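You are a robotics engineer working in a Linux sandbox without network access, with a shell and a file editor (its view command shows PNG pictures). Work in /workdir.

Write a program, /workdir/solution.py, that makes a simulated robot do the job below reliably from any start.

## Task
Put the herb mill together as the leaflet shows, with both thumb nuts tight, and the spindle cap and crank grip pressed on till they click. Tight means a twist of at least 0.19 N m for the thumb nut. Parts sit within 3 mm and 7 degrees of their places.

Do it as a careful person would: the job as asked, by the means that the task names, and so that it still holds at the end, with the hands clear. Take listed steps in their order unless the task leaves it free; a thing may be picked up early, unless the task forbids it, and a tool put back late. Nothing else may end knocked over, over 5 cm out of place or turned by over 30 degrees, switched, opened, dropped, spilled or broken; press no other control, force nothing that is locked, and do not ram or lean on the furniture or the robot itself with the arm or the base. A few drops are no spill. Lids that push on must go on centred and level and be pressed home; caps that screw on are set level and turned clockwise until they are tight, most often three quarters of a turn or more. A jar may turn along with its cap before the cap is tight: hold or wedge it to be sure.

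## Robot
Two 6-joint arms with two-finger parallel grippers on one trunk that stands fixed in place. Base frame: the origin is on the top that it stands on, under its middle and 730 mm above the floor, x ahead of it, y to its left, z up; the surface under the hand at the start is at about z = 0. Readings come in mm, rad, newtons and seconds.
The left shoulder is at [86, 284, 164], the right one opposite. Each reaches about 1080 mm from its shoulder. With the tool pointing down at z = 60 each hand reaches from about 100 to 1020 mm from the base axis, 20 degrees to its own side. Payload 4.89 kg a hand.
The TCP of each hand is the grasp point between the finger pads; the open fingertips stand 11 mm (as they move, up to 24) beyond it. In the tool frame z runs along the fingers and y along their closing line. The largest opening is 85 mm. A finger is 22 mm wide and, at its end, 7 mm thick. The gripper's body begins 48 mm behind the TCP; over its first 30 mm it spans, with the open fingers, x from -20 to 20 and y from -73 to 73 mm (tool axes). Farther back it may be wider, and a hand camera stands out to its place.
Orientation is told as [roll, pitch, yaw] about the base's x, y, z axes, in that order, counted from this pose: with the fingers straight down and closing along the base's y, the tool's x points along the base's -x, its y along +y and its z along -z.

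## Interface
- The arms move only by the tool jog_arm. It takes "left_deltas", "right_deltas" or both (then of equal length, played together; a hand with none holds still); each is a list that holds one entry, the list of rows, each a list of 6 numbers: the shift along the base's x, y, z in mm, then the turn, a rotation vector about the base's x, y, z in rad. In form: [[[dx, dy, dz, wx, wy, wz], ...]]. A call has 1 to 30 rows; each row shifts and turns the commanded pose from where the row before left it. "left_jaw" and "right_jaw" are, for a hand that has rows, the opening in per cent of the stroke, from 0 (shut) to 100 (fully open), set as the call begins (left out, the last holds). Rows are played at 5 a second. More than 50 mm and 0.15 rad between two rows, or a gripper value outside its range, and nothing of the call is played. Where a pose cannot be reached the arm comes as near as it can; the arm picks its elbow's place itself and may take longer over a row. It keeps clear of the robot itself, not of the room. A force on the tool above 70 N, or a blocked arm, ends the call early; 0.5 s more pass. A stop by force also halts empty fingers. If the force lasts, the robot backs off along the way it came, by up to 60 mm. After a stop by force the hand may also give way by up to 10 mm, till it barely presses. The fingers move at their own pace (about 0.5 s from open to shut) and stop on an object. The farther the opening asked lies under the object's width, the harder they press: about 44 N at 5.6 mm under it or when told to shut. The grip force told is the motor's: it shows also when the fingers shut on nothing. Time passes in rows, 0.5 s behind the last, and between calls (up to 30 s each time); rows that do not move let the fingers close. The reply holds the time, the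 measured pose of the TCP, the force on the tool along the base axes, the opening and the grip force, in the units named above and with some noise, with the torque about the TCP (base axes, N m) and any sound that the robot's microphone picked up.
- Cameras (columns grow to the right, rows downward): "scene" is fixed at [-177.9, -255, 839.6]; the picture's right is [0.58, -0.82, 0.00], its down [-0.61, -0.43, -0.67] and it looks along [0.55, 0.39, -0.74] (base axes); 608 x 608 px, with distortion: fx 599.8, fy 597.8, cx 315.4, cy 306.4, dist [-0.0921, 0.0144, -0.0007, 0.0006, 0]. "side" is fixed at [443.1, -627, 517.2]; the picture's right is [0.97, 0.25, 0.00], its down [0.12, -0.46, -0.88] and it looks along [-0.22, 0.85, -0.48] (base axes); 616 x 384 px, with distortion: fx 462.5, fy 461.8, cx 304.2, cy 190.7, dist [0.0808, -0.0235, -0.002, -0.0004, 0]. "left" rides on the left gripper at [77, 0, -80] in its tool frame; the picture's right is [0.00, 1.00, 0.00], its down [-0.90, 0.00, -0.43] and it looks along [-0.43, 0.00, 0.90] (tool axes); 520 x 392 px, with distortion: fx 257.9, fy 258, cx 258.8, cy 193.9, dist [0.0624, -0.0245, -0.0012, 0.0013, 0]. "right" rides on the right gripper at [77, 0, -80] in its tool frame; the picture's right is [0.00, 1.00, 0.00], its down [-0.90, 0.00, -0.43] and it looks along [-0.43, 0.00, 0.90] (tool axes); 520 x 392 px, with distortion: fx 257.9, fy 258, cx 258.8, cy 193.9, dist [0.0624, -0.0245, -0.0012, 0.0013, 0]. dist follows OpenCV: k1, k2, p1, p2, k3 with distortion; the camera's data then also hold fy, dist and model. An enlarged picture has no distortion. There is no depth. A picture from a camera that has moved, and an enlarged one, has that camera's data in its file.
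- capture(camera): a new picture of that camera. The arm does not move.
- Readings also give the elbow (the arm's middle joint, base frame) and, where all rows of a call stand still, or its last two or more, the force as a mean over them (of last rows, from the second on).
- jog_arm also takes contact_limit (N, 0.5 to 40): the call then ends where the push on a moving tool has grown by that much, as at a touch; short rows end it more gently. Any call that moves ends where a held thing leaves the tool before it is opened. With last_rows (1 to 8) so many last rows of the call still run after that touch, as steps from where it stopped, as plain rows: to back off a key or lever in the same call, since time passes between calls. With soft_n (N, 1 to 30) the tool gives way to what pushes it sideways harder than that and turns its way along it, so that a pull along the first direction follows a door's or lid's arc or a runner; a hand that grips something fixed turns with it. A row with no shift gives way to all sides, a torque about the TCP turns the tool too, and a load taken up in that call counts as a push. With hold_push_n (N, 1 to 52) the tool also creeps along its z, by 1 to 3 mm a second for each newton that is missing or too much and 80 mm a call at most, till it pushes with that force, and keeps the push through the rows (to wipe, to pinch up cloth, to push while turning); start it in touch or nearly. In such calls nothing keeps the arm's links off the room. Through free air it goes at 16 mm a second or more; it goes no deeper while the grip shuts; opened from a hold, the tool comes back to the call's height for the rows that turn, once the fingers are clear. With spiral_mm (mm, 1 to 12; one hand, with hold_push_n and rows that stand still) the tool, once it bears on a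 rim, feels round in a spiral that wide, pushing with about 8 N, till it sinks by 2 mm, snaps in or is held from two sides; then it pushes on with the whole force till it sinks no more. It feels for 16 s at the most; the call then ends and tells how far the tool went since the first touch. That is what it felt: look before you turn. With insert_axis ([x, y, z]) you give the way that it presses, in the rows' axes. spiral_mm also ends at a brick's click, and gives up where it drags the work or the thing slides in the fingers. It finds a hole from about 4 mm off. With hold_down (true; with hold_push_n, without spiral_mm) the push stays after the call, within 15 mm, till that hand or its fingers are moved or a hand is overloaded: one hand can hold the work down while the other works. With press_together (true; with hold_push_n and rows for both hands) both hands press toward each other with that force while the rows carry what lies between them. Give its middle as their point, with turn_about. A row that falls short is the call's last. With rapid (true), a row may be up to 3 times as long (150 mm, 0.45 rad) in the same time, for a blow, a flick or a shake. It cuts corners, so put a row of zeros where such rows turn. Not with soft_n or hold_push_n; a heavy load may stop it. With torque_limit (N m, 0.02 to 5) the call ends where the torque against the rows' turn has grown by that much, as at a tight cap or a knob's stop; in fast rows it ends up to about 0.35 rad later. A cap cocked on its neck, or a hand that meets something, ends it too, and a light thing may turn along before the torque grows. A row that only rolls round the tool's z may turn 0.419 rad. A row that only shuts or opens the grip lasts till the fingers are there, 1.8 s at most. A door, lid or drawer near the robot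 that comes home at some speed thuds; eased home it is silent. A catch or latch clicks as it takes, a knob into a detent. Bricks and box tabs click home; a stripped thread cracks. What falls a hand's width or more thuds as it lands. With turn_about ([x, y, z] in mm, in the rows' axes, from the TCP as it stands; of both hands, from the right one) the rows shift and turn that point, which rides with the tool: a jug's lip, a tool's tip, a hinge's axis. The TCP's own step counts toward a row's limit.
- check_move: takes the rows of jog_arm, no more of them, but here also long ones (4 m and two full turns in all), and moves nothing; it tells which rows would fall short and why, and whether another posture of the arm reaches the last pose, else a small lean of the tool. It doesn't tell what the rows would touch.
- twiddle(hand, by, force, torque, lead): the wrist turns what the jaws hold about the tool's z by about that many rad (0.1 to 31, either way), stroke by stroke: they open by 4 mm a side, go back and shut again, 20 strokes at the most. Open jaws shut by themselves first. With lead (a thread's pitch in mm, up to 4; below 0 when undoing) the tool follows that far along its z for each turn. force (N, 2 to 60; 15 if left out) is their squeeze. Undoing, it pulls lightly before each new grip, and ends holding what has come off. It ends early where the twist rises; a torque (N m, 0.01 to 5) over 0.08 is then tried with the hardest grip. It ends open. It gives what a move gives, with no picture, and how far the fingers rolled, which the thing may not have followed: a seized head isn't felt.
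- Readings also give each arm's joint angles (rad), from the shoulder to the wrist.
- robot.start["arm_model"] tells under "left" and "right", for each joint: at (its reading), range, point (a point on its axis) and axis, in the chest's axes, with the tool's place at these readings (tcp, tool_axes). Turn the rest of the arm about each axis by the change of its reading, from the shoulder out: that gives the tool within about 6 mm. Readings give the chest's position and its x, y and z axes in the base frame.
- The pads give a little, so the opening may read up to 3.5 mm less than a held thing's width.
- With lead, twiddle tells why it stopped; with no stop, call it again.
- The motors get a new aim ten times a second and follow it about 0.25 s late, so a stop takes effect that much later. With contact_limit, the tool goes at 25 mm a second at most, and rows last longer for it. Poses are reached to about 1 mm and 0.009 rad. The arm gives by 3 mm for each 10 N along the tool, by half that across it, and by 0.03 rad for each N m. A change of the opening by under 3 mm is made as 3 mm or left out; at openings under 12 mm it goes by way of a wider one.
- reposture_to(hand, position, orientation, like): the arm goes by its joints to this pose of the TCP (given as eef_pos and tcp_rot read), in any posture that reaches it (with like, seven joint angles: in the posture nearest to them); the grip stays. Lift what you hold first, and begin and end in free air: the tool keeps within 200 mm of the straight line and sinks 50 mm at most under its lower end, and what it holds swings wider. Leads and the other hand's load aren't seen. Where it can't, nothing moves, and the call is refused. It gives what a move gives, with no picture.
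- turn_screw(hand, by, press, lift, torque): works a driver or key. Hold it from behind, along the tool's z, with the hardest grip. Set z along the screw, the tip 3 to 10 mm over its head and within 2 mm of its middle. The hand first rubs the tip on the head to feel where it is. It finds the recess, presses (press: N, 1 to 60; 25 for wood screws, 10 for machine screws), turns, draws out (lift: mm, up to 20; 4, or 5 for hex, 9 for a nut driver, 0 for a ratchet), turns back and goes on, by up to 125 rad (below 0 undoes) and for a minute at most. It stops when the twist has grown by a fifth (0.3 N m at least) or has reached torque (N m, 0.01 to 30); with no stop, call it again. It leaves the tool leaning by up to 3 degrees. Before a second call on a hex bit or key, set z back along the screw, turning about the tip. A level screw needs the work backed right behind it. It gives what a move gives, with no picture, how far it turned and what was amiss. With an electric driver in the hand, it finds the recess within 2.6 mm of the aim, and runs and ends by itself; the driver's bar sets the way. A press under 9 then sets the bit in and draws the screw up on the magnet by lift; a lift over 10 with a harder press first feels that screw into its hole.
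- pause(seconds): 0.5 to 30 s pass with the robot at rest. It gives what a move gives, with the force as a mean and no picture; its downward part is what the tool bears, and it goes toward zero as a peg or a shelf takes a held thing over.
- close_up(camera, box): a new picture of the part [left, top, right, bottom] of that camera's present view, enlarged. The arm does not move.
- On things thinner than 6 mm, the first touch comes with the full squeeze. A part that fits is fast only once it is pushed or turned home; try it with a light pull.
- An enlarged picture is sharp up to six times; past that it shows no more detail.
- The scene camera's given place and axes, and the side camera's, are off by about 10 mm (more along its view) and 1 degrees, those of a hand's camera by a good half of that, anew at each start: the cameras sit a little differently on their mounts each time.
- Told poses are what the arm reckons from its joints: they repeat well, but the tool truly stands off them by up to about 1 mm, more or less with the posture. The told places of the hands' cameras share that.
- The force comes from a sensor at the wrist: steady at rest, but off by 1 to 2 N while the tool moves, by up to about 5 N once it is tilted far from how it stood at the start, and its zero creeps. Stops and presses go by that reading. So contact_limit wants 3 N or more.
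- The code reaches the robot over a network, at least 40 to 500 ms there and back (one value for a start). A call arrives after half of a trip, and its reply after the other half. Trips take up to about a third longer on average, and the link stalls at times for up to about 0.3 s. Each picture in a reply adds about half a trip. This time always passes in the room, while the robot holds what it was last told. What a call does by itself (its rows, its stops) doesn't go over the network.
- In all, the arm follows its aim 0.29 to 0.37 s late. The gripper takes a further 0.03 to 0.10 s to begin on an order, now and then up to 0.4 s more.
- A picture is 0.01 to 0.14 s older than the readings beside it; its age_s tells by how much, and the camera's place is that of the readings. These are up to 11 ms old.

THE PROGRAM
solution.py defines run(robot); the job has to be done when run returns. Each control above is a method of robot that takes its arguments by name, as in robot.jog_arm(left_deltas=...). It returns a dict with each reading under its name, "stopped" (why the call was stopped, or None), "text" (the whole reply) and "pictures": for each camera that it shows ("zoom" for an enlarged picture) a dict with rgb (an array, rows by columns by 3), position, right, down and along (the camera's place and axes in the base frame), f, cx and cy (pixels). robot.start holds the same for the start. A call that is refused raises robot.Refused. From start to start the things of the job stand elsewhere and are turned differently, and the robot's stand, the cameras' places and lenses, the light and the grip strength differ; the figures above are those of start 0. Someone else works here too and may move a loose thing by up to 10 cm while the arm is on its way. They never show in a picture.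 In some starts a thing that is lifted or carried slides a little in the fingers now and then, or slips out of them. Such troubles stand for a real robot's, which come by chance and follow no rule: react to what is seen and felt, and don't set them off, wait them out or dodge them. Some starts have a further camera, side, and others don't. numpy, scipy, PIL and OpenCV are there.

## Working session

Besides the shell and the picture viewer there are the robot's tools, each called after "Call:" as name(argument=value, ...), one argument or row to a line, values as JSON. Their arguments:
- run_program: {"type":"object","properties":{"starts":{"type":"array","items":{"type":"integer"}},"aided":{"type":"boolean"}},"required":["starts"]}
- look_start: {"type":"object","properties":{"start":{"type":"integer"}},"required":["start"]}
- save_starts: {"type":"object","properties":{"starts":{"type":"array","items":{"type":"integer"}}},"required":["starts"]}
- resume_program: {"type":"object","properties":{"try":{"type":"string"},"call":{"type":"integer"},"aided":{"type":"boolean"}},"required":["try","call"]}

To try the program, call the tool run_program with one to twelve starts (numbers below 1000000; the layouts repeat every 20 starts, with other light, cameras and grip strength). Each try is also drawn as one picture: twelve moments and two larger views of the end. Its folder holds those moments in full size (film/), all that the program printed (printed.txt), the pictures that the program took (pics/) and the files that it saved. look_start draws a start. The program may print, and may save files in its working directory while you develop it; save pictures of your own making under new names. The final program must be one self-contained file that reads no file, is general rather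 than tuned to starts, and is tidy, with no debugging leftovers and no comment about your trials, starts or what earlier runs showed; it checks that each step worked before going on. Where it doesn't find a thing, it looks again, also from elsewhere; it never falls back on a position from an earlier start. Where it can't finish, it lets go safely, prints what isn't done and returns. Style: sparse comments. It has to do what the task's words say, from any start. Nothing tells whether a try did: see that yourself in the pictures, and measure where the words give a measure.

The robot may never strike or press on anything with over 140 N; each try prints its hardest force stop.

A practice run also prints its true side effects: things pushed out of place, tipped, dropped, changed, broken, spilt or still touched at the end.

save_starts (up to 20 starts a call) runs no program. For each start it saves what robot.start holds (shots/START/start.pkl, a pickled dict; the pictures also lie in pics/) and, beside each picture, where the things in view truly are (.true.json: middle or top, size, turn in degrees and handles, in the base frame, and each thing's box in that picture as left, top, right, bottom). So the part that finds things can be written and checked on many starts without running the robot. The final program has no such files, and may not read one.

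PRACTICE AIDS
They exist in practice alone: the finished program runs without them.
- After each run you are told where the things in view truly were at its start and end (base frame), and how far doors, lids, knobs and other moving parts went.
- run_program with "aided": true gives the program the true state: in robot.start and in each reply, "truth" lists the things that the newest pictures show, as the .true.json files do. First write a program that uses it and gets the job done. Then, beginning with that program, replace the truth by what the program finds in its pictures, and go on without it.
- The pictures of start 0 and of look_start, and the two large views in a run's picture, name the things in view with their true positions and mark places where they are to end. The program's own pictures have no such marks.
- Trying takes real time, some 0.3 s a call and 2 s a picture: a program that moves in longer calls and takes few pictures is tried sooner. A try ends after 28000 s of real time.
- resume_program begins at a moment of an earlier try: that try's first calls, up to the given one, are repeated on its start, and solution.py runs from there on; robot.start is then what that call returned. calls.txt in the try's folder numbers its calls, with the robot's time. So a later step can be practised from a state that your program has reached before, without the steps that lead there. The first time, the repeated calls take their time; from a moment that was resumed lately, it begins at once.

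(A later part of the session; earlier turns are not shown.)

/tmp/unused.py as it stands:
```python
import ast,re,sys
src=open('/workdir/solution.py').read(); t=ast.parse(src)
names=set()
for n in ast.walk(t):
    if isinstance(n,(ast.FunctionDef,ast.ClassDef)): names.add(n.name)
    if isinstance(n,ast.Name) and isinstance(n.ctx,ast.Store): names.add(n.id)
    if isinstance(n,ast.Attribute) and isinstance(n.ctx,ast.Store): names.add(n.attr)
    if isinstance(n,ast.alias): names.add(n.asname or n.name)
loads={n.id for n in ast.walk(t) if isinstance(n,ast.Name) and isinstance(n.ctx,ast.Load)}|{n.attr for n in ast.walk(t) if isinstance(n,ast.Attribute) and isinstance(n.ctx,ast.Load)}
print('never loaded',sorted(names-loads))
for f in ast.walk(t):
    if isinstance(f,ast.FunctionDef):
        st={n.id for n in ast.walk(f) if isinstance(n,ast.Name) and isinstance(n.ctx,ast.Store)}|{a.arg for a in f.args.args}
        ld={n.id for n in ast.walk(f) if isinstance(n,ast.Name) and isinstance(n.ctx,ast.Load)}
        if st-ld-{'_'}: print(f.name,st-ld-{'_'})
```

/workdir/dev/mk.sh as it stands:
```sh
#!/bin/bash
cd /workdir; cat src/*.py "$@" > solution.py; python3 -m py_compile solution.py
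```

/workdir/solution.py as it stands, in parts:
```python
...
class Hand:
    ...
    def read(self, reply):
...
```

Call:
run_program(
  starts=[170,171,172,173,174,175,176,177,178,179],
)

```text
start 170: the program ran to its end; ended at 1146 s after 698 calls; force stops 0; side effects: none; picture: runs/054_start170/film.png
truly, at the start (base frame, mm): mill housing middle [362.0, 98.0, 52.0], turned 82.0 degrees; catch drawer middle [436.0, 427.0, 19.0], turned -107.0 degrees; spindle middle [403.0, 243.0, 59.0], turned -68.0 degrees; burr spring middle [252.0, 142.0, 6.0], turned -131.0 degrees; cone burr middle [190.0, 286.0, 10.0], turned -23.0 degrees; ring burr middle [371.0, 332.0, 15.0], turned -55.0 degrees; hopper middle [418.0, -115.0, 21.0], turned 91.0 degrees; crank middle [298.0, -144.0, 10.0], turned 91.0 degrees; thumb nut middle [208.0, 203.0, 11.0], turned -121.0 degrees; thumb nut middle [237.0, -177.0, 11.0], turned -121.0 degrees; spindle cap middle [506.0, -200.0, 8.0], turned -157.0 degrees; crank grip middle [195.0, -4.0, 16.0], turned 139.0 degrees; leaflet middle [630.0, 46.0, 133.0], turned -89.0 degrees; cornflower tea packet middle [460.0, -272.0, 10.0], turned -90.0 degrees; spindle stand middle [403.0, 243.0, 15.0], turned -68.0 degrees; marigold tea packet middle [360.0, -272.0, 10.0], turned -90.0 degrees
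truly, at the end (base frame, mm): mill housing middle [362.0, 99.0, 52.0], turned 82.0 degrees; catch drawer middle [367.0, 98.0, 29.0], turned 82.0 degrees; spindle middle [350.0, 101.0, 103.0], turned -96.0 degrees; burr spring middle [349.0, 101.0, 72.0], turned -116.0 degrees; cone burr middle [350.0, 101.0, 88.0], turned -61.0 degrees; ring burr middle [349.0, 101.0, 75.0], turned -49.0 degrees; hopper middle [349.0, 101.0, 111.0], turned 82.0 degrees; crank middle [354.0, 136.0, 144.0], turned 82.0 degrees; thumb nut middle [358.0, 162.0, 105.0], turned -168.0 degrees; thumb nut middle [341.0, 39.0, 105.0], turned -137.0 degrees; spindle cap middle [350.0, 102.0, 156.0], turned 34.0 degrees; crank grip middle [359.0, 172.0, 153.0], turned 148.0 degrees; cream mailer left back ear middle [411.0, -425.0, 2.0], turned to 0.0 degrees (shut 90.0, open 0.0); cream mailer back wall middle [412.0, -540.0, 2.0], turned to -0.0 degrees (shut 90.0, open 0.0); cream mailer middle [327.0, -540.0, 2.0], turned -90.0 degrees; cream mailer left outer wall middle [327.0, -418.0, 2.0], turned to -0.0 degrees (shut 90.0, open 0.0)
truly, parts that move: cream mailer left back ear turns from 90 (shut) to 0 (open) degrees: 0 at the start, 0 to 0 on the way, 0 at the end; cream mailer back wall turns from 90 (shut) to 0 (open) degrees: -0 at the start, -0 to -0 on the way, -0 at the end; cream mailer left outer wall turns from 90 (shut) to 0 (open) degrees: -0 at the start, -0 to -0 on the way, -0 at the end; cream mailer left inner wall turns from 90 (shut) to 0 (open) degrees: 0 at the start, 0 to 0 on the way, 0 at the end; cream mailer left wall top turns from 90 (shut) to 0 (open) degrees: 0 at the start, 0 to 0 on the way, 0 at the end; cream mailer left lid wing turns from 90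 (shut) to 0 (open) degrees: 0 at the start, 0 to 0 on the way, 0 at the end
Trying again: the nut is no longer where it was
The nut took a twist of 0.34 N m.
The nut took a twist of 0.34 N m.
Trying again: the crank slipped out of the fingers
The herb mill is together.

start 171: the program ran to its end; ended at 1313 s after 733 calls; force stops 0; side effects: none; picture: runs/054_start171/film.png
truly, at the start (base frame, mm): mill housing middle [350.0, 109.0, 52.0], turned -16.0 degrees; catch drawer middle [193.0, 387.0, 19.0], turned -92.0 degrees; spindle middle [411.0, 244.0, 59.0], turned -80.0 degrees; burr spring middle [155.0, 222.0, 6.0], turned -103.0 degrees; cone burr middle [228.0, -48.0, 10.0], turned 125.0 degrees; ring burr middle [371.0, 401.0, 15.0], turned -153.0 degrees; hopper middle [373.0, -174.0, 21.0], turned 22.0 degrees; crank middle [179.0, 70.0, 10.0], turned -174.0 degrees; thumb nut middle [389.0, -35.0, 11.0], turned 150.0 degrees; thumb nut middle [475.0, -44.0, 11.0], turned 87.0 degrees; spindle cap middle [337.0, -22.0, 8.0], turned 115.0 degrees; crank grip middle [94.0, -53.0, 16.0], turned 128.0 degrees; leaflet middle [681.0, -540.0, 148.0], turned -90.0 degrees; cornflower tea packet middle [460.0, -272.0, 10.0], turned -90.0 degrees; spindle stand middle [411.0, 244.0, 15.0], turned -80.0 degrees; cream mailer left lid wing middle [497.0, -437.0, 2.0], turned to 0.0 degrees (shut 90.0, open 0.0)
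truly, at the end (base frame, mm): mill housing middle [350.0, 110.0, 52.0], turned -17.0 degrees; catch drawer middle [349.0, 104.0, 29.0], turned -17.0 degrees; spindle middle [354.0, 122.0, 103.0], turned -106.0 degrees; burr spring middle [354.0, 121.0, 72.0], turned -109.0 degrees; cone burr middle [353.0, 122.0, 88.0], turned 110.0 degrees; ring burr middle [354.0, 122.0, 75.0], turned -162.0 degrees; hopper middle [353.0, 122.0, 111.0], turned -17.0 degrees; crank middle [387.0, 112.0, 144.0], turned -16.0 degrees; thumb nut middle [413.0, 104.0, 105.0], turned 170.0 degrees; thumb nut middle [294.0, 139.0, 105.0], turned 61.0 degrees; spindle cap middle [355.0, 121.0, 156.0], turned 114.0 degrees; crank grip middle [422.0, 102.0, 153.0], turned 128.0 degrees; cream mailer left back ear middle [411.0, -425.0, 2.0], turned to 0.0 degrees (shut 90.0, open 0.0); cream mailer back wall middle [413.0, -540.0, 2.0], turned to -0.0 degrees (shut 90.0, open 0.0); cream mailer middle [327.0, -540.0, 2.0], turned -90.0 degrees; cream mailer left outer wall middle [327.0, -417.0, 2.0], turned to -0.0 degrees (shut 90.0, open 0.0)
truly, parts that move: cream mailer left lid wing turns from 90 (shut) to 0 (open) degrees: 0 at the start, 0 to 0 on the way, 0 at the end; cream mailer lid turns from 90 (shut) to 0 (open) degrees: -0 at the start, -0 to -0 on the way, -0 at the end; cream mailer left inner wall turns from 90 (shut) to 0 (open) degrees: 0 at the start, 0 to 0 on the way, 0 at the end; cream mailer front wall turns from 90 (shut) to 0 (open) degrees: 0 at the start, 0 to 0 on the way, 0 at the end; cream mailer left outer wall turns from 90 (shut) to 0 (open) degrees: -0 at the start, -0 to -0 on the way, -0 at the end; cream mailer left wall top turns from 90 (shut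) to 0 (open) degrees: 0 at the start, 0 to 0 on the way, 0 at the end; cream mailer left back ear turns from 90 (shut) to 0 (open) degrees: 0 at the start, 0 to 0 on the way, 0 at the end; cream mailer back wall turns from 90 (shut) to 0 (open) degrees: -0 at the start, -0 to -0 on the way, -0 at the end
Trying again: the drawer has shifted in the fingers
The nut took a twist of 0.32 N m.
The nut took a twist of 0.30 N m.
The herb mill is together.

start 172: the program ran to its end; ended at 1387 s after 737 calls; force stops 0; side effects: none; picture: runs/054_start172/film.png
truly, at the start (base frame, mm): mill housing middle [333.0, 85.0, 52.0], turned -74.0 degrees; catch drawer middle [189.0, 320.0, 19.0], turned -158.0 degrees; spindle middle [473.0, 260.0, 59.0], turned -119.0 degrees; burr spring middle [489.0, 434.0, 6.0], turned 35.0 degrees; cone burr middle [458.0, 144.0, 10.0], turned -89.0 degrees; ring burr middle [117.0, 147.0, 15.0], turned 92.0 degrees; hopper middle [478.0, -31.0, 21.0], turned -97.0 degrees; crank middle [272.0, -122.0, 10.0], turned 162.0 degrees; thumb nut middle [160.0, -149.0, 11.0], turned 114.0 degrees; thumb nut middle [392.0, -177.0, 11.0], turned 53.0 degrees; spindle cap middle [175.0, 47.0, 8.0], turned 19.0 degrees; crank grip middle [199.0, -36.0, 16.0], turned 64.0 degrees; leaflet middle [635.0, 79.0, 133.0], turned -90.0 degrees; cornflower tea packet middle [460.0, -272.0, 10.0], turned -90.0 degrees; spindle stand middle [473.0, 260.0, 15.0], turned -119.0 degrees; marigold tea packet middle [360.0, -272.0, 10.0], turned -90.0 degrees
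truly, at the end (base frame, mm): mill housing middle [333.0, 86.0, 52.0], turned -74.0 degrees; catch drawer middle [327.0, 85.0, 29.0], turned -74.0 degrees; spindle middle [345.0, 89.0, 103.0], turned -77.0 degrees; burr spring middle [345.0, 89.0, 72.0], turned 34.0 degrees; cone burr middle [345.0, 89.0, 88.0], turned -97.0 degrees; ring burr middle [345.0, 89.0, 75.0], turned 95.0 degrees; hopper middle [345.0, 90.0, 111.0], turned -74.0 degrees; crank middle [352.0, 55.0, 144.0], turned -77.0 degrees; thumb nut middle [328.0, 149.0, 105.0], turned 91.0 degrees; thumb nut middle [362.0, 30.0, 105.0], turned -3.0 degrees; spindle cap middle [345.0, 89.0, 156.0], turned 20.0 degrees; crank grip middle [360.0, 20.0, 153.0], turned 71.0 degrees; cream mailer left back ear middle [411.0, -425.0, 2.0], turned to 0.0 degrees (shut 90.0, open 0.0); cream mailer back wall middle [412.0, -540.0, 2.0], turned to -0.0 degrees (shut 90.0, open 0.0); cream mailer middle [327.0, -540.0, 2.0], turned -90.0 degrees; cream mailer left outer wall middle [327.0, -418.0, 2.0], turned to -0.0 degrees (shut 90.0, open 0.0)
truly, parts that move: cream mailer left back ear turns from 90 (shut) to 0 (open) degrees: 0 at the start, 0 to 0 on the way, 0 at the end; cream mailer back wall turns from 90 (shut) to 0 (open) degrees: -0 at the start, -0 to -0 on the way, -0 at the end; cream mailer left outer wall turns from 90 (shut) to 0 (open) degrees: -0 at the start, -0 to -0 on the way, -0 at the end; cream mailer left inner wall turns from 90 (shut) to 0 (open) degrees: 0 at the start, 0 to 0 on the way, 0 at the end
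Trying again: the drawer has shifted in the fingers
Trying again: the drawer slipped out of the fingers
The nut took a twist of 0.31 N m.
The nut took a twist of 0.31 N m.
The herb mill is together.

start 173: the program ran to its end; ended at 1098 s after 661 calls; force stops 0; side effects: none; picture: runs/054_start173/film.png
truly, at the start (base frame, mm): mill housing middle [142.0, 128.0, 52.0], turned 167.0 degrees; catch drawer middle [186.0, 268.0, 19.0], turned 94.0 degrees; spindle middle [381.0, 314.0, 59.0], turned -71.0 degrees; burr spring middle [318.0, -26.0, 6.0], turned 132.0 degrees; cone burr middle [285.0, 456.0, 10.0], turned -45.0 degrees; ring burr middle [212.0, 425.0, 15.0], turned 138.0 degrees; hopper middle [478.0, -152.0, 21.0], turned -92.0 degrees; crank middle [407.0, 77.0, 10.0], turned -135.0 degrees; thumb nut middle [385.0, -138.0, 11.0], turned 74.0 degrees; thumb nut middle [404.0, -13.0, 11.0], turned -16.0 degrees; spindle cap middle [233.0, -172.0, 8.0], turned 3.0 degrees; crank grip middle [458.0, -27.0, 16.0], turned -130.0 degrees; leaflet middle [631.0, 109.0, 133.0], turned -90.0 degrees; cornflower tea packet middle [460.0, -272.0, 10.0], turned -90.0 degrees; spindle stand middle [381.0, 314.0, 15.0], turned -71.0 degrees; marigold tea packet middle [360.0, -272.0, 10.0], turned -90.0 degrees
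truly, at the end (base frame, mm): mill housing middle [258.0, 3.0, 52.0], turned 157.0 degrees; catch drawer middle [260.0, 9.0, 29.0], turned 157.0 degrees; spindle middle [252.0, -8.0, 103.0], turned -113.0 degrees; burr spring middle [253.0, -8.0, 72.0], turned 135.0 degrees; cone burr middle [253.0, -8.0, 88.0], turned -47.0 degrees; ring burr middle [253.0, -8.0, 75.0], turned 146.0 degrees; hopper middle [253.0, -9.0, 111.0], turned -23.0 degrees; crank middle [220.0, 5.0, 144.0], turned 157.0 degrees; thumb nut middle [196.0, 16.0, 105.0], turned 30.0 degrees; thumb nut middle [310.0, -32.0, 105.0], turned -29.0 degrees; spindle cap middle [252.0, -8.0, 156.0], turned 10.0 degrees; crank grip middle [187.0, 20.0, 153.0], turned -126.0 degrees; cream mailer left back ear middle [411.0, -425.0, 2.0], turned to 0.0 degrees (shut 90.0, open 0.0); cream mailer back wall middle [412.0, -540.0, 2.0], turned to -0.0 degrees (shut 90.0, open 0.0); cream mailer middle [327.0, -540.0, 2.0], turned -90.0 degrees; cream mailer left outer wall middle [327.0, -418.0, 2.0], turned to -0.0 degrees (shut 90.0, open 0.0)
truly, parts that move: cream mailer left back ear turns from 90 (shut) to 0 (open) degrees: 0 at the start, 0 to 0 on the way, 0 at the end; cream mailer back wall turns from 90 (shut) to 0 (open) degrees: -0 at the start, -0 to -0 on the way, -0 at the end; cream mailer left outer wall turns from 90 (shut) to 0 (open) degrees: -0 at the start, -0 to -0 on the way, -0 at the end; cream mailer left inner wall turns from 90 (shut) to 0 (open) degrees: 0 at the start, 0 to 0 on the way, 0 at the end; cream mailer left wall top turns from 90 (shut) to 0 (open) degrees: 0 at the start, 0 to 0 on the way, 0 at the end
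Trying again: it is not yet as it should be
The nut took a twist of 0.33 N m.
The nut took a twist of 0.36 N m.
The herb mill is together.

start 174: the program ran to its end; ended at 1195 s after 651 calls; force stops 0; side effects: none; picture: runs/054_start174/film.png
truly, at the start (base frame, mm): mill housing middle [374.0, 90.0, 52.0], turned 34.0 degrees; catch drawer middle [523.0, 420.0, 19.0], turned 50.0 degrees; spindle middle [412.0, 307.0, 59.0], turned -74.0 degrees; burr spring middle [229.0, 230.0, 6.0], turned 126.0 degrees; cone burr middle [136.0, 187.0, 10.0], turned -163.0 degrees; ring burr middle [322.0, 345.0, 15.0], turned -21.0 degrees; hopper middle [394.0, -114.0, 21.0], turned 79.0 degrees; crank middle [117.0, -6.0, 10.0], turned 132.0 degrees; thumb nut middle [227.0, -140.0, 11.0], turned -45.0 degrees; thumb nut middle [157.0, -137.0, 11.0], turned 33.0 degrees; spindle cap middle [218.0, 129.0, 8.0], turned -89.0 degrees; crank grip middle [218.0, -71.0, 16.0], turned 158.0 degrees; leaflet middle [629.0, 100.0, 133.0], turned -90.0 degrees; cornflower tea packet middle [460.0, -272.0, 10.0], turned -90.0 degrees; spindle stand middle [412.0, 307.0, 15.0], turned -74.0 degrees; marigold tea packet middle [360.0, -272.0, 10.0], turned -90.0 degrees
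truly, at the end (base frame, mm): mill housing middle [374.0, 91.0, 52.0], turned 34.0 degrees; catch drawer middle [377.0, 86.0, 29.0], turned 34.0 degrees; spindle middle [368.0, 101.0, 103.0], turned -55.0 degrees; burr spring middle [367.0, 101.0, 72.0], turned 137.0 degrees; cone burr middle [367.0, 101.0, 88.0], turned -169.0 degrees; ring burr middle [367.0, 101.0, 75.0], turned -15.0 degrees; hopper middle [368.0, 101.0, 111.0], turned 34.0 degrees; crank middle [397.0, 121.0, 143.0], turned 35.0 degrees; thumb nut middle [418.0, 136.0, 105.0], turned -48.0 degrees; thumb nut middle [316.0, 66.0, 105.0], turned 45.0 degrees; spindle cap middle [369.0, 102.0, 156.0], turned -85.0 degrees; crank grip middle [427.0, 142.0, 153.0], turned 162.0 degrees; cream mailer left back ear middle [411.0, -425.0, 2.0], turned to 0.0 degrees (shut 90.0, open 0.0); cream mailer back wall middle [412.0, -540.0, 2.0], turned to -0.0 degrees (shut 90.0, open 0.0); cream mailer middle [327.0, -540.0, 2.0], turned -90.0 degrees; cream mailer left outer wall middle [327.0, -418.0, 2.0], turned to -0.0 degrees (shut 90.0, open 0.0)
truly, parts that move: cream mailer left back ear turns from 90 (shut) to 0 (open) degrees: 0 at the start, 0 to 0 on the way, 0 at the end; cream mailer back wall turns from 90 (shut) to 0 (open) degrees: -0 at the start, -0 to -0 on the way, -0 at the end; cream mailer left outer wall turns from 90 (shut) to 0 (open) degrees: -0 at the start, -0 to -0 on the way, -0 at the end
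Trying again: the ring slipped out of the fingers
The nut took a twist of 0.34 N m.
The nut took a twist of 0.37 N m.
The herb mill is together.

start 175: the program ran to its end; ended at 979 s after 617 calls; force stops 0; side effects: none; picture: runs/054_start175/film.png
truly, at the start (base frame, mm): mill housing middle [389.0, 19.0, 52.0], turned -175.0 degrees; catch drawer middle [334.0, 326.0, 19.0], turned -166.0 degrees; spindle middle [533.0, 251.0, 59.0], turned -75.0 degrees; burr spring middle [361.0, 128.0, 6.0], turned 55.0 degrees; cone burr middle [640.0, 316.0, 10.0], turned 171.0 degrees; ring burr middle [216.0, 267.0, 15.0], turned -130.0 degrees; hopper middle [439.0, -155.0, 21.0], turned -70.0 degrees; crank middle [172.0, -21.0, 10.0], turned 58.0 degrees; thumb nut middle [96.0, -122.0, 11.0], turned 123.0 degrees; thumb nut middle [239.0, -14.0, 11.0], turned -57.0 degrees; spindle cap middle [246.0, 87.0, 8.0], turned 105.0 degrees; crank grip middle [178.0, -166.0, 16.0], turned -17.0 degrees; leaflet middle [632.0, -36.0, 133.0], turned -91.0 degrees; cornflower tea packet middle [460.0, -272.0, 10.0], turned -90.0 degrees; spindle stand middle [533.0, 251.0, 15.0], turned -75.0 degrees; marigold tea packet middle [360.0, -272.0, 10.0], turned -90.0 degrees
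truly, at the end (base frame, mm): mill housing middle [389.0, 19.0, 52.0], turned -175.0 degrees; catch drawer middle [387.0, 25.0, 29.0], turned -175.0 degrees; spindle middle [390.0, 6.0, 103.0], turned -83.0 degrees; burr spring middle [390.0, 7.0, 72.0], turned 76.0 degrees; cone burr middle [390.0, 7.0, 88.0], turned 162.0 degrees; ring burr middle [389.0, 7.0, 75.0], turned -124.0 degrees; hopper middle [390.0, 6.0, 111.0], turned 5.0 degrees; crank middle [355.0, 2.0, 144.0], turned -174.0 degrees; thumb nut middle [452.0, 12.0, 105.0], turned 107.0 degrees; thumb nut middle [328.0, 1.0, 105.0], turned -74.0 degrees; spindle cap middle [389.0, 6.0, 156.0], turned 110.0 degrees; crank grip middle [319.0, -2.0, 153.0], turned -15.0 degrees; cream mailer left back ear middle [411.0, -425.0, 2.0], turned to 0.0 degrees (shut 90.0, open 0.0); cream mailer back wall middle [412.0, -540.0, 2.0], turned to -0.0 degrees (shut 90.0, open 0.0); cream mailer middle [327.0, -540.0, 2.0], turned -90.0 degrees; cream mailer left outer wall middle [327.0, -418.0, 2.0], turned to -0.0 degrees (shut 90.0, open 0.0)
truly, parts that move: cream mailer left back ear turns from 90 (shut) to 0 (open) degrees: 0 at the start, 0 to 0 on the way, 0 at the end; cream mailer back wall turns from 90 (shut) to 0 (open) degrees: -0 at the start, -0 to -0 on the way, -0 at the end; cream mailer left outer wall turns from 90 (shut) to 0 (open) degrees: -0 at the start, -0 to -0 on the way, -0 at the end; cream mailer left inner wall turns from 90 (shut) to 0 (open) degrees: 0 at the start, 0 to 0 on the way, 0 at the end; cream mailer left wall top turns from 90 (shut) to 0 (open) degrees: 0 at the start, 0 to 0 on the way, 0 at the end
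Trying again: the spring slipped out of the fingers
The nut took a twist of 0.32 N m.
The nut took a twist of 0.33 N m.
Trying again: the crank slipped out of the fingers
The herb mill is together.

start 176: the program ran to its end; ended at 1079 s after 581 calls; force stops 0; side effects: none; picture: runs/054_start176/film.png
truly, at the start (base frame, mm): mill housing middle [386.0, 161.0, 52.0], turned -90.0 degrees; catch drawer middle [236.0, 187.0, 19.0], turned -138.0 degrees; spindle middle [410.0, 289.0, 59.0], turned -77.0 degrees; burr spring middle [178.0, 45.0, 6.0], turned -15.0 degrees; cone burr middle [376.0, 381.0, 10.0], turned -162.0 degrees; ring burr middle [304.0, 379.0, 15.0], turned -53.0 degrees; hopper middle [379.0, 10.0, 21.0], turned -19.0 degrees; crank middle [100.0, 61.0, 10.0], turned 118.0 degrees; thumb nut middle [153.0, -22.0, 11.0], turned -44.0 degrees; thumb nut middle [209.0, -25.0, 11.0], turned 112.0 degrees; spindle cap middle [168.0, -133.0, 8.0], turned 12.0 degrees; crank grip middle [395.0, -117.0, 16.0], turned 121.0 degrees; leaflet middle [625.0, 50.0, 133.0], turned -89.0 degrees; cornflower tea packet middle [460.0, -222.0, 10.0], turned -90.0 degrees; spindle stand middle [410.0, 289.0, 15.0], turned -77.0 degrees; marigold tea packet middle [360.0, -222.0, 10.0], turned -90.0 degrees
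truly, at the end (base frame, mm): mill housing middle [385.0, 161.0, 52.0], turned -90.0 degrees; catch drawer middle [379.0, 160.0, 29.0], turned -90.0 degrees; spindle middle [397.0, 160.0, 103.0], turned -89.0 degrees; burr spring middle [398.0, 160.0, 72.0], turned -15.0 degrees; cone burr middle [398.0, 161.0, 88.0], turned -170.0 degrees; ring burr middle [397.0, 161.0, 75.0], turned -53.0 degrees; hopper middle [397.0, 160.0, 111.0], turned -90.0 degrees; crank middle [398.0, 125.0, 143.0], turned -89.0 degrees; thumb nut middle [397.0, 223.0, 105.0], turned -87.0 degrees; thumb nut middle [397.0, 99.0, 105.0], turned 104.0 degrees; spindle cap middle [398.0, 159.0, 156.0], turned 12.0 degrees; crank grip middle [398.0, 88.0, 153.0], turned 121.0 degrees; cream mailer back wall middle [412.0, -490.0, 2.0], turned to -0.0 degrees (shut 90.0, open 0.0); cream mailer middle [327.0, -490.0, 2.0], turned -90.0 degrees; cream mailer left back ear middle [411.0, -375.0, 2.0], turned to 0.0 degrees (shut 90.0, open 0.0); cream mailer lid middle [496.0, -490.0, 2.0], turned to -0.0 degrees (shut 90.0, open 0.0)
truly, parts that move: cream mailer back wall turns from 90 (shut) to 0 (open) degrees: -0 at the start, -0 to -0 on the way, -0 at the end; cream mailer left back ear turns from 90 (shut) to 0 (open) degrees: 0 at the start, 0 to 0 on the way, 0 at the end; cream mailer lid turns from 90 (shut) to 0 (open) degrees: -0 at the start, -0 to -0 on the way, -0 at the end; cream mailer left inner wall turns from 90 (shut) to 0 (open) degrees: 0 at the start, 0 to 0 on the way, 0 at the end; cream mailer left wall top turns from 90 (shut) to 0 (open) degrees: 0 at the start, 0 to 0 on the way, 0 at the end
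Trying again: the drawer has shifted in the fingers
The nut took a twist of 0.35 N m.
The nut took a twist of 0.41 N m.
The herb mill is together.

start 177: the program ran to its end; ended at 1354 s after 658 calls; force stops 0; side effects: none; picture: runs/054_start177/film.png
truly, at the start (base frame, mm): mill housing middle [314.0, 170.0, 52.0], turned -92.0 degrees; catch drawer middle [353.0, 513.0, 19.0], turned 84.0 degrees; spindle middle [406.0, 310.0, 59.0], turned -91.0 degrees; burr spring middle [289.0, 365.0, 6.0], turned -23.0 degrees; cone burr middle [84.0, 245.0, 10.0], turned -98.0 degrees; ring burr middle [468.0, 419.0, 15.0], turned 101.0 degrees; hopper middle [367.0, -84.0, 21.0], turned -155.0 degrees; crank middle [134.0, 54.0, 10.0], turned -57.0 degrees; thumb nut middle [212.0, 8.0, 11.0], turned -172.0 degrees; thumb nut middle [196.0, 237.0, 11.0], turned -18.0 degrees; spindle cap middle [260.0, -52.0, 8.0], turned -74.0 degrees; crank grip middle [166.0, -44.0, 16.0], turned -94.0 degrees; leaflet middle [572.0, 154.0, 133.0], turned -89.0 degrees; spindle stand middle [406.0, 310.0, 15.0], turned -91.0 degrees; cornflower tea packet middle [410.0, -222.0, 10.0], turned -90.0 degrees; marigold tea packet middle [310.0, -222.0, 10.0], turned -90.0 degrees
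truly, at the end (base frame, mm): mill housing middle [314.0, 169.0, 52.0], turned -93.0 degrees; catch drawer middle [308.0, 169.0, 29.0], turned -93.0 degrees; spindle middle [327.0, 168.0, 103.0], turned -92.0 degrees; burr spring middle [327.0, 169.0, 72.0], turned 14.0 degrees; cone burr middle [327.0, 169.0, 88.0], turned -112.0 degrees; ring burr middle [327.0, 168.0, 75.0], turned 99.0 degrees; hopper middle [327.0, 169.0, 111.0], turned -93.0 degrees; crank middle [325.0, 134.0, 144.0], turned -92.0 degrees; thumb nut middle [329.0, 230.0, 105.0], turned 148.0 degrees; thumb nut middle [324.0, 106.0, 105.0], turned -39.0 degrees; spindle cap middle [327.0, 168.0, 156.0], turned -76.0 degrees; crank grip middle [324.0, 97.0, 153.0], turned -95.0 degrees; cream mailer back wall middle [362.0, -490.0, 2.0], turned to -0.0 degrees (shut 90.0, open 0.0); cream mailer lid middle [446.0, -490.0, 2.0], turned to -0.0 degrees (shut 90.0, open 0.0); leaflet middle [630.0, -490.0, 148.0], turned -90.0 degrees; cream mailer left back ear middle [361.0, -375.0, 2.0], turned to 0.0 degrees (shut 90.0, open 0.0)
truly, parts that move: cream mailer left inner wall turns from 90 (shut) to 0 (open) degrees: 0 at the start, 0 to 0 on the way, 0 at the end; cream mailer back wall turns from 90 (shut) to 0 (open) degrees: -0 at the start, -0 to -0 on the way, -0 at the end; cream mailer lid turns from 90 (shut) to 0 (open) degrees: -0 at the start, -0 to -0 on the way, -0 at the end; cream mailer left back ear turns from 90 (shut) to 0 (open) degrees: 0 at the start, 0 to 0 on the way, 0 at the end
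Trying again: the nut is no longer where it was
Trying again: the cone has shifted in the fingers
Trying again: the hopper slipped out of the fingers
The nut took a twist of 0.33 N m.
The nut took a twist of 0.33 N m.
The herb mill is together.

start 178: the program ran to its end; ended at 1116 s after 649 calls; force stops 0; side effects: none; picture: runs/054_start178/film.png
truly, at the start (base frame, mm): mill housing middle [191.0, 237.0, 52.0], turned 20.0 degrees; catch drawer middle [280.0, 432.0, 19.0], turned -89.0 degrees; spindle middle [416.0, 350.0, 59.0], turned -74.0 degrees; burr spring middle [452.0, 523.0, 6.0], turned -65.0 degrees; cone burr middle [310.0, 562.0, 10.0], turned 158.0 degrees; ring burr middle [369.0, 226.0, 15.0], turned 108.0 degrees; hopper middle [156.0, 21.0, 21.0], turned -31.0 degrees; crank middle [310.0, 70.0, 10.0], turned -140.0 degrees; thumb nut middle [413.0, 14.0, 11.0], turned -95.0 degrees; thumb nut middle [179.0, 117.0, 11.0], turned -177.0 degrees; spindle cap middle [439.0, 189.0, 8.0], turned 113.0 degrees; crank grip middle [408.0, 62.0, 16.0], turned -34.0 degrees; spindle stand middle [416.0, 350.0, 15.0], turned -74.0 degrees; leaflet middle [633.0, 201.0, 133.0], turned -91.0 degrees; marigold tea packet middle [360.0, -172.0, 10.0], turned -90.0 degrees; cornflower tea packet middle [460.0, -172.0, 10.0], turned -90.0 degrees
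truly, at the end (base frame, mm): mill housing middle [228.0, 192.0, 52.0], turned 28.0 degrees; catch drawer middle [231.0, 187.0, 29.0], turned 28.0 degrees; spindle middle [222.0, 203.0, 103.0], turned -61.0 degrees; burr spring middle [221.0, 203.0, 72.0], turned 16.0 degrees; cone burr middle [222.0, 203.0, 88.0], turned 155.0 degrees; ring burr middle [222.0, 203.0, 75.0], turned 104.0 degrees; hopper middle [222.0, 203.0, 111.0], turned 28.0 degrees; crank middle [253.0, 220.0, 144.0], turned 29.0 degrees; thumb nut middle [167.0, 174.0, 105.0], turned -148.0 degrees; thumb nut middle [277.0, 232.0, 105.0], turned 126.0 degrees; spindle cap middle [223.0, 204.0, 156.0], turned 111.0 degrees; crank grip middle [285.0, 237.0, 153.0], turned -34.0 degrees; cream mailer back wall middle [412.0, -440.0, 2.0], turned to -0.0 degrees (shut 90.0, open 0.0); cream mailer middle [327.0, -440.0, 2.0], turned -90.0 degrees; cream mailer right back ear middle [411.0, -555.0, 2.0], turned to 0.0 degrees (shut 90.0, open 0.0); cream mailer right outer wall middle [327.0, -563.0, 2.0], turned to -0.0 degrees (shut 90.0, open 0.0)
truly, parts that move: cream mailer back wall turns from 90 (shut) to 0 (open) degrees: -0 at the start, -0 to -0 on the way, -0 at the end; cream mailer lid turns from 90 (shut) to 0 (open) degrees: -0 at the start, -0 to -0 on the way, -0 at the end; cream mailer left back ear turns from 90 (shut) to 0 (open) degrees: 0 at the start, 0 to 0 on the way, 0 at the end; cream mailer right outer wall turns from 90 (shut) to 0 (open) degrees: -0 at the start, -0 to -0 on the way, -0 at the end; cream mailer right back ear turns from 90 (shut) to 0 (open) degrees: 0 at the start, 0 to 0 on the way, 0 at the end
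The nut took a twist of 0.32 N m.
The nut took a twist of 0.33 N m.
The herb mill is together.

start 179: the program ran to its end; ended at 932 s after 567 calls; force stops 0; side effects: none; picture: runs/054_start179/film.png
truly, at the start (base frame, mm): mill housing middle [241.0, 189.0, 52.0], turned -37.0 degrees; catch drawer middle [303.0, 347.0, 19.0], turned 88.0 degrees; spindle middle [463.0, 376.0, 59.0], turned -98.0 degrees; burr spring middle [237.0, 53.0, 6.0], turned 55.0 degrees; cone burr middle [302.0, 551.0, 10.0], turned -84.0 degrees; ring burr middle [353.0, 450.0, 15.0], turned 34.0 degrees; hopper middle [423.0, 136.0, 21.0], turned -76.0 degrees; crank middle [297.0, -14.0, 10.0], turned 145.0 degrees; thumb nut middle [103.0, 72.0, 11.0], turned -86.0 degrees; thumb nut middle [316.0, -105.0, 11.0], turned 71.0 degrees; spindle cap middle [506.0, 1.0, 8.0], turned -14.0 degrees; crank grip middle [436.0, -37.0, 16.0], turned 70.0 degrees; leaflet middle [634.0, 236.0, 133.0], turned -90.0 degrees; cornflower tea packet middle [460.0, -172.0, 10.0], turned -90.0 degrees; spindle stand middle [463.0, 376.0, 15.0], turned -98.0 degrees; marigold tea packet middle [360.0, -172.0, 10.0], turned -90.0 degrees
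truly, at the end (base frame, mm): mill housing middle [250.0, 171.0, 52.0], turned -41.0 degrees; catch drawer middle [246.0, 167.0, 29.0], turned -41.0 degrees; spindle middle [259.0, 180.0, 103.0], turned -132.0 degrees; burr spring middle [259.0, 180.0, 72.0], turned 67.0 degrees; cone burr middle [258.0, 180.0, 88.0], turned -91.0 degrees; ring burr middle [258.0, 181.0, 75.0], turned 38.0 degrees; hopper middle [258.0, 180.0, 111.0], turned -41.0 degrees; crank middle [285.0, 156.0, 144.0], turned -42.0 degrees; thumb nut middle [211.0, 221.0, 105.0], turned -104.0 degrees; thumb nut middle [305.0, 139.0, 105.0], turned 84.0 degrees; spindle cap middle [259.0, 179.0, 156.0], turned -10.0 degrees; crank grip middle [312.0, 132.0, 153.0], turned 74.0 degrees; cream mailer back wall middle [413.0, -440.0, 2.0], turned to -0.0 degrees (shut 90.0, open 0.0); cream mailer middle [327.0, -440.0, 2.0], turned -90.0 degrees; cream mailer right back ear middle [411.0, -555.0, 2.0], turned to 0.0 degrees (shut 90.0, open 0.0); cream mailer right outer wall middle [327.0, -563.0, 2.0], turned to -0.0 degrees (shut 90.0, open 0.0)
truly, parts that move: cream mailer back wall turns from 90 (shut) to 0 (open) degrees: -0 at the start, -0 to -0 on the way, -0 at the end; cream mailer lid turns from 90 (shut) to 0 (open) degrees: -0 at the start, -0 to -0 on the way, -0 at the end; cream mailer front wall turns from 90 (shut) to 0 (open) degrees: 0 at the start, 0 to 0 on the way, 0 at the end; cream mailer left inner wall turns from 90 (shut) to 0 (open) degrees: 0 at the start, 0 to 0 on the way, 0 at the end; cream mailer right back ear turns from 90 (shut) to 0 (open) degrees: 0 at the start, 0 to 0 on the way, 0 at the end; cream mailer right outer wall turns from 90 (shut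) to 0 (open) degrees: -0 at the start, -0 to -0 on the way, -0 at the end
The nut took a twist of 0.36 N m.
The nut took a twist of 0.36 N m.
The herb mill is together.
```

```bash
cd /workdir && diff -r src /tmp/src_v6 && echo same; dev/mk.sh && wc solution.py && awk 'length>120' solution.py; python3 /tmp/unused.py; grep -n -i "pickle\|open(\|truth\|log(" solution.py | head; python3 -c "import ast;ast.parse(open('solution.py').read())"; grep -n "print" solution.py
```

```text
same
 1980 11579 97936 solution.py
never loaded ['_', '__init__', 'run']
981:    warmth = np.clip(100 * np.log((image[..., 0] + 6) / (image[..., 2] + 6)) + 50, 0, 255).astype(np.uint8)
1544:    def is_open(self, thing, spare):
1553:        if norm(places[:, :2] - hand.arm.base).min() < 245 + spare or not self.is_open(Thing("mill", site), 3 + spare):
1580:            if self.is_workable(site, 6.0) and all(self.is_open(thing, 3.0) for thing in self.track(site)[:-1]):
1798:        print(f"The nut took a twist of {twist:.2f} N m.")
1924:            print("Trying again:", trouble)
1966:            print("The hand could not be drawn back any further:", mishap)
1976:            print(f"Stopped while {name}: {trouble}. Not done:", ", ".join(name for name, _ in steps[index:]))
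1979:        print("The herb mill is together.")
```

```bash
cd /workdir; cat dev/mk.sh
```

```text
#!/bin/bash
cd /workdir; cat src/*.py "$@" > solution.py; python3 -m py_compile solution.py
```

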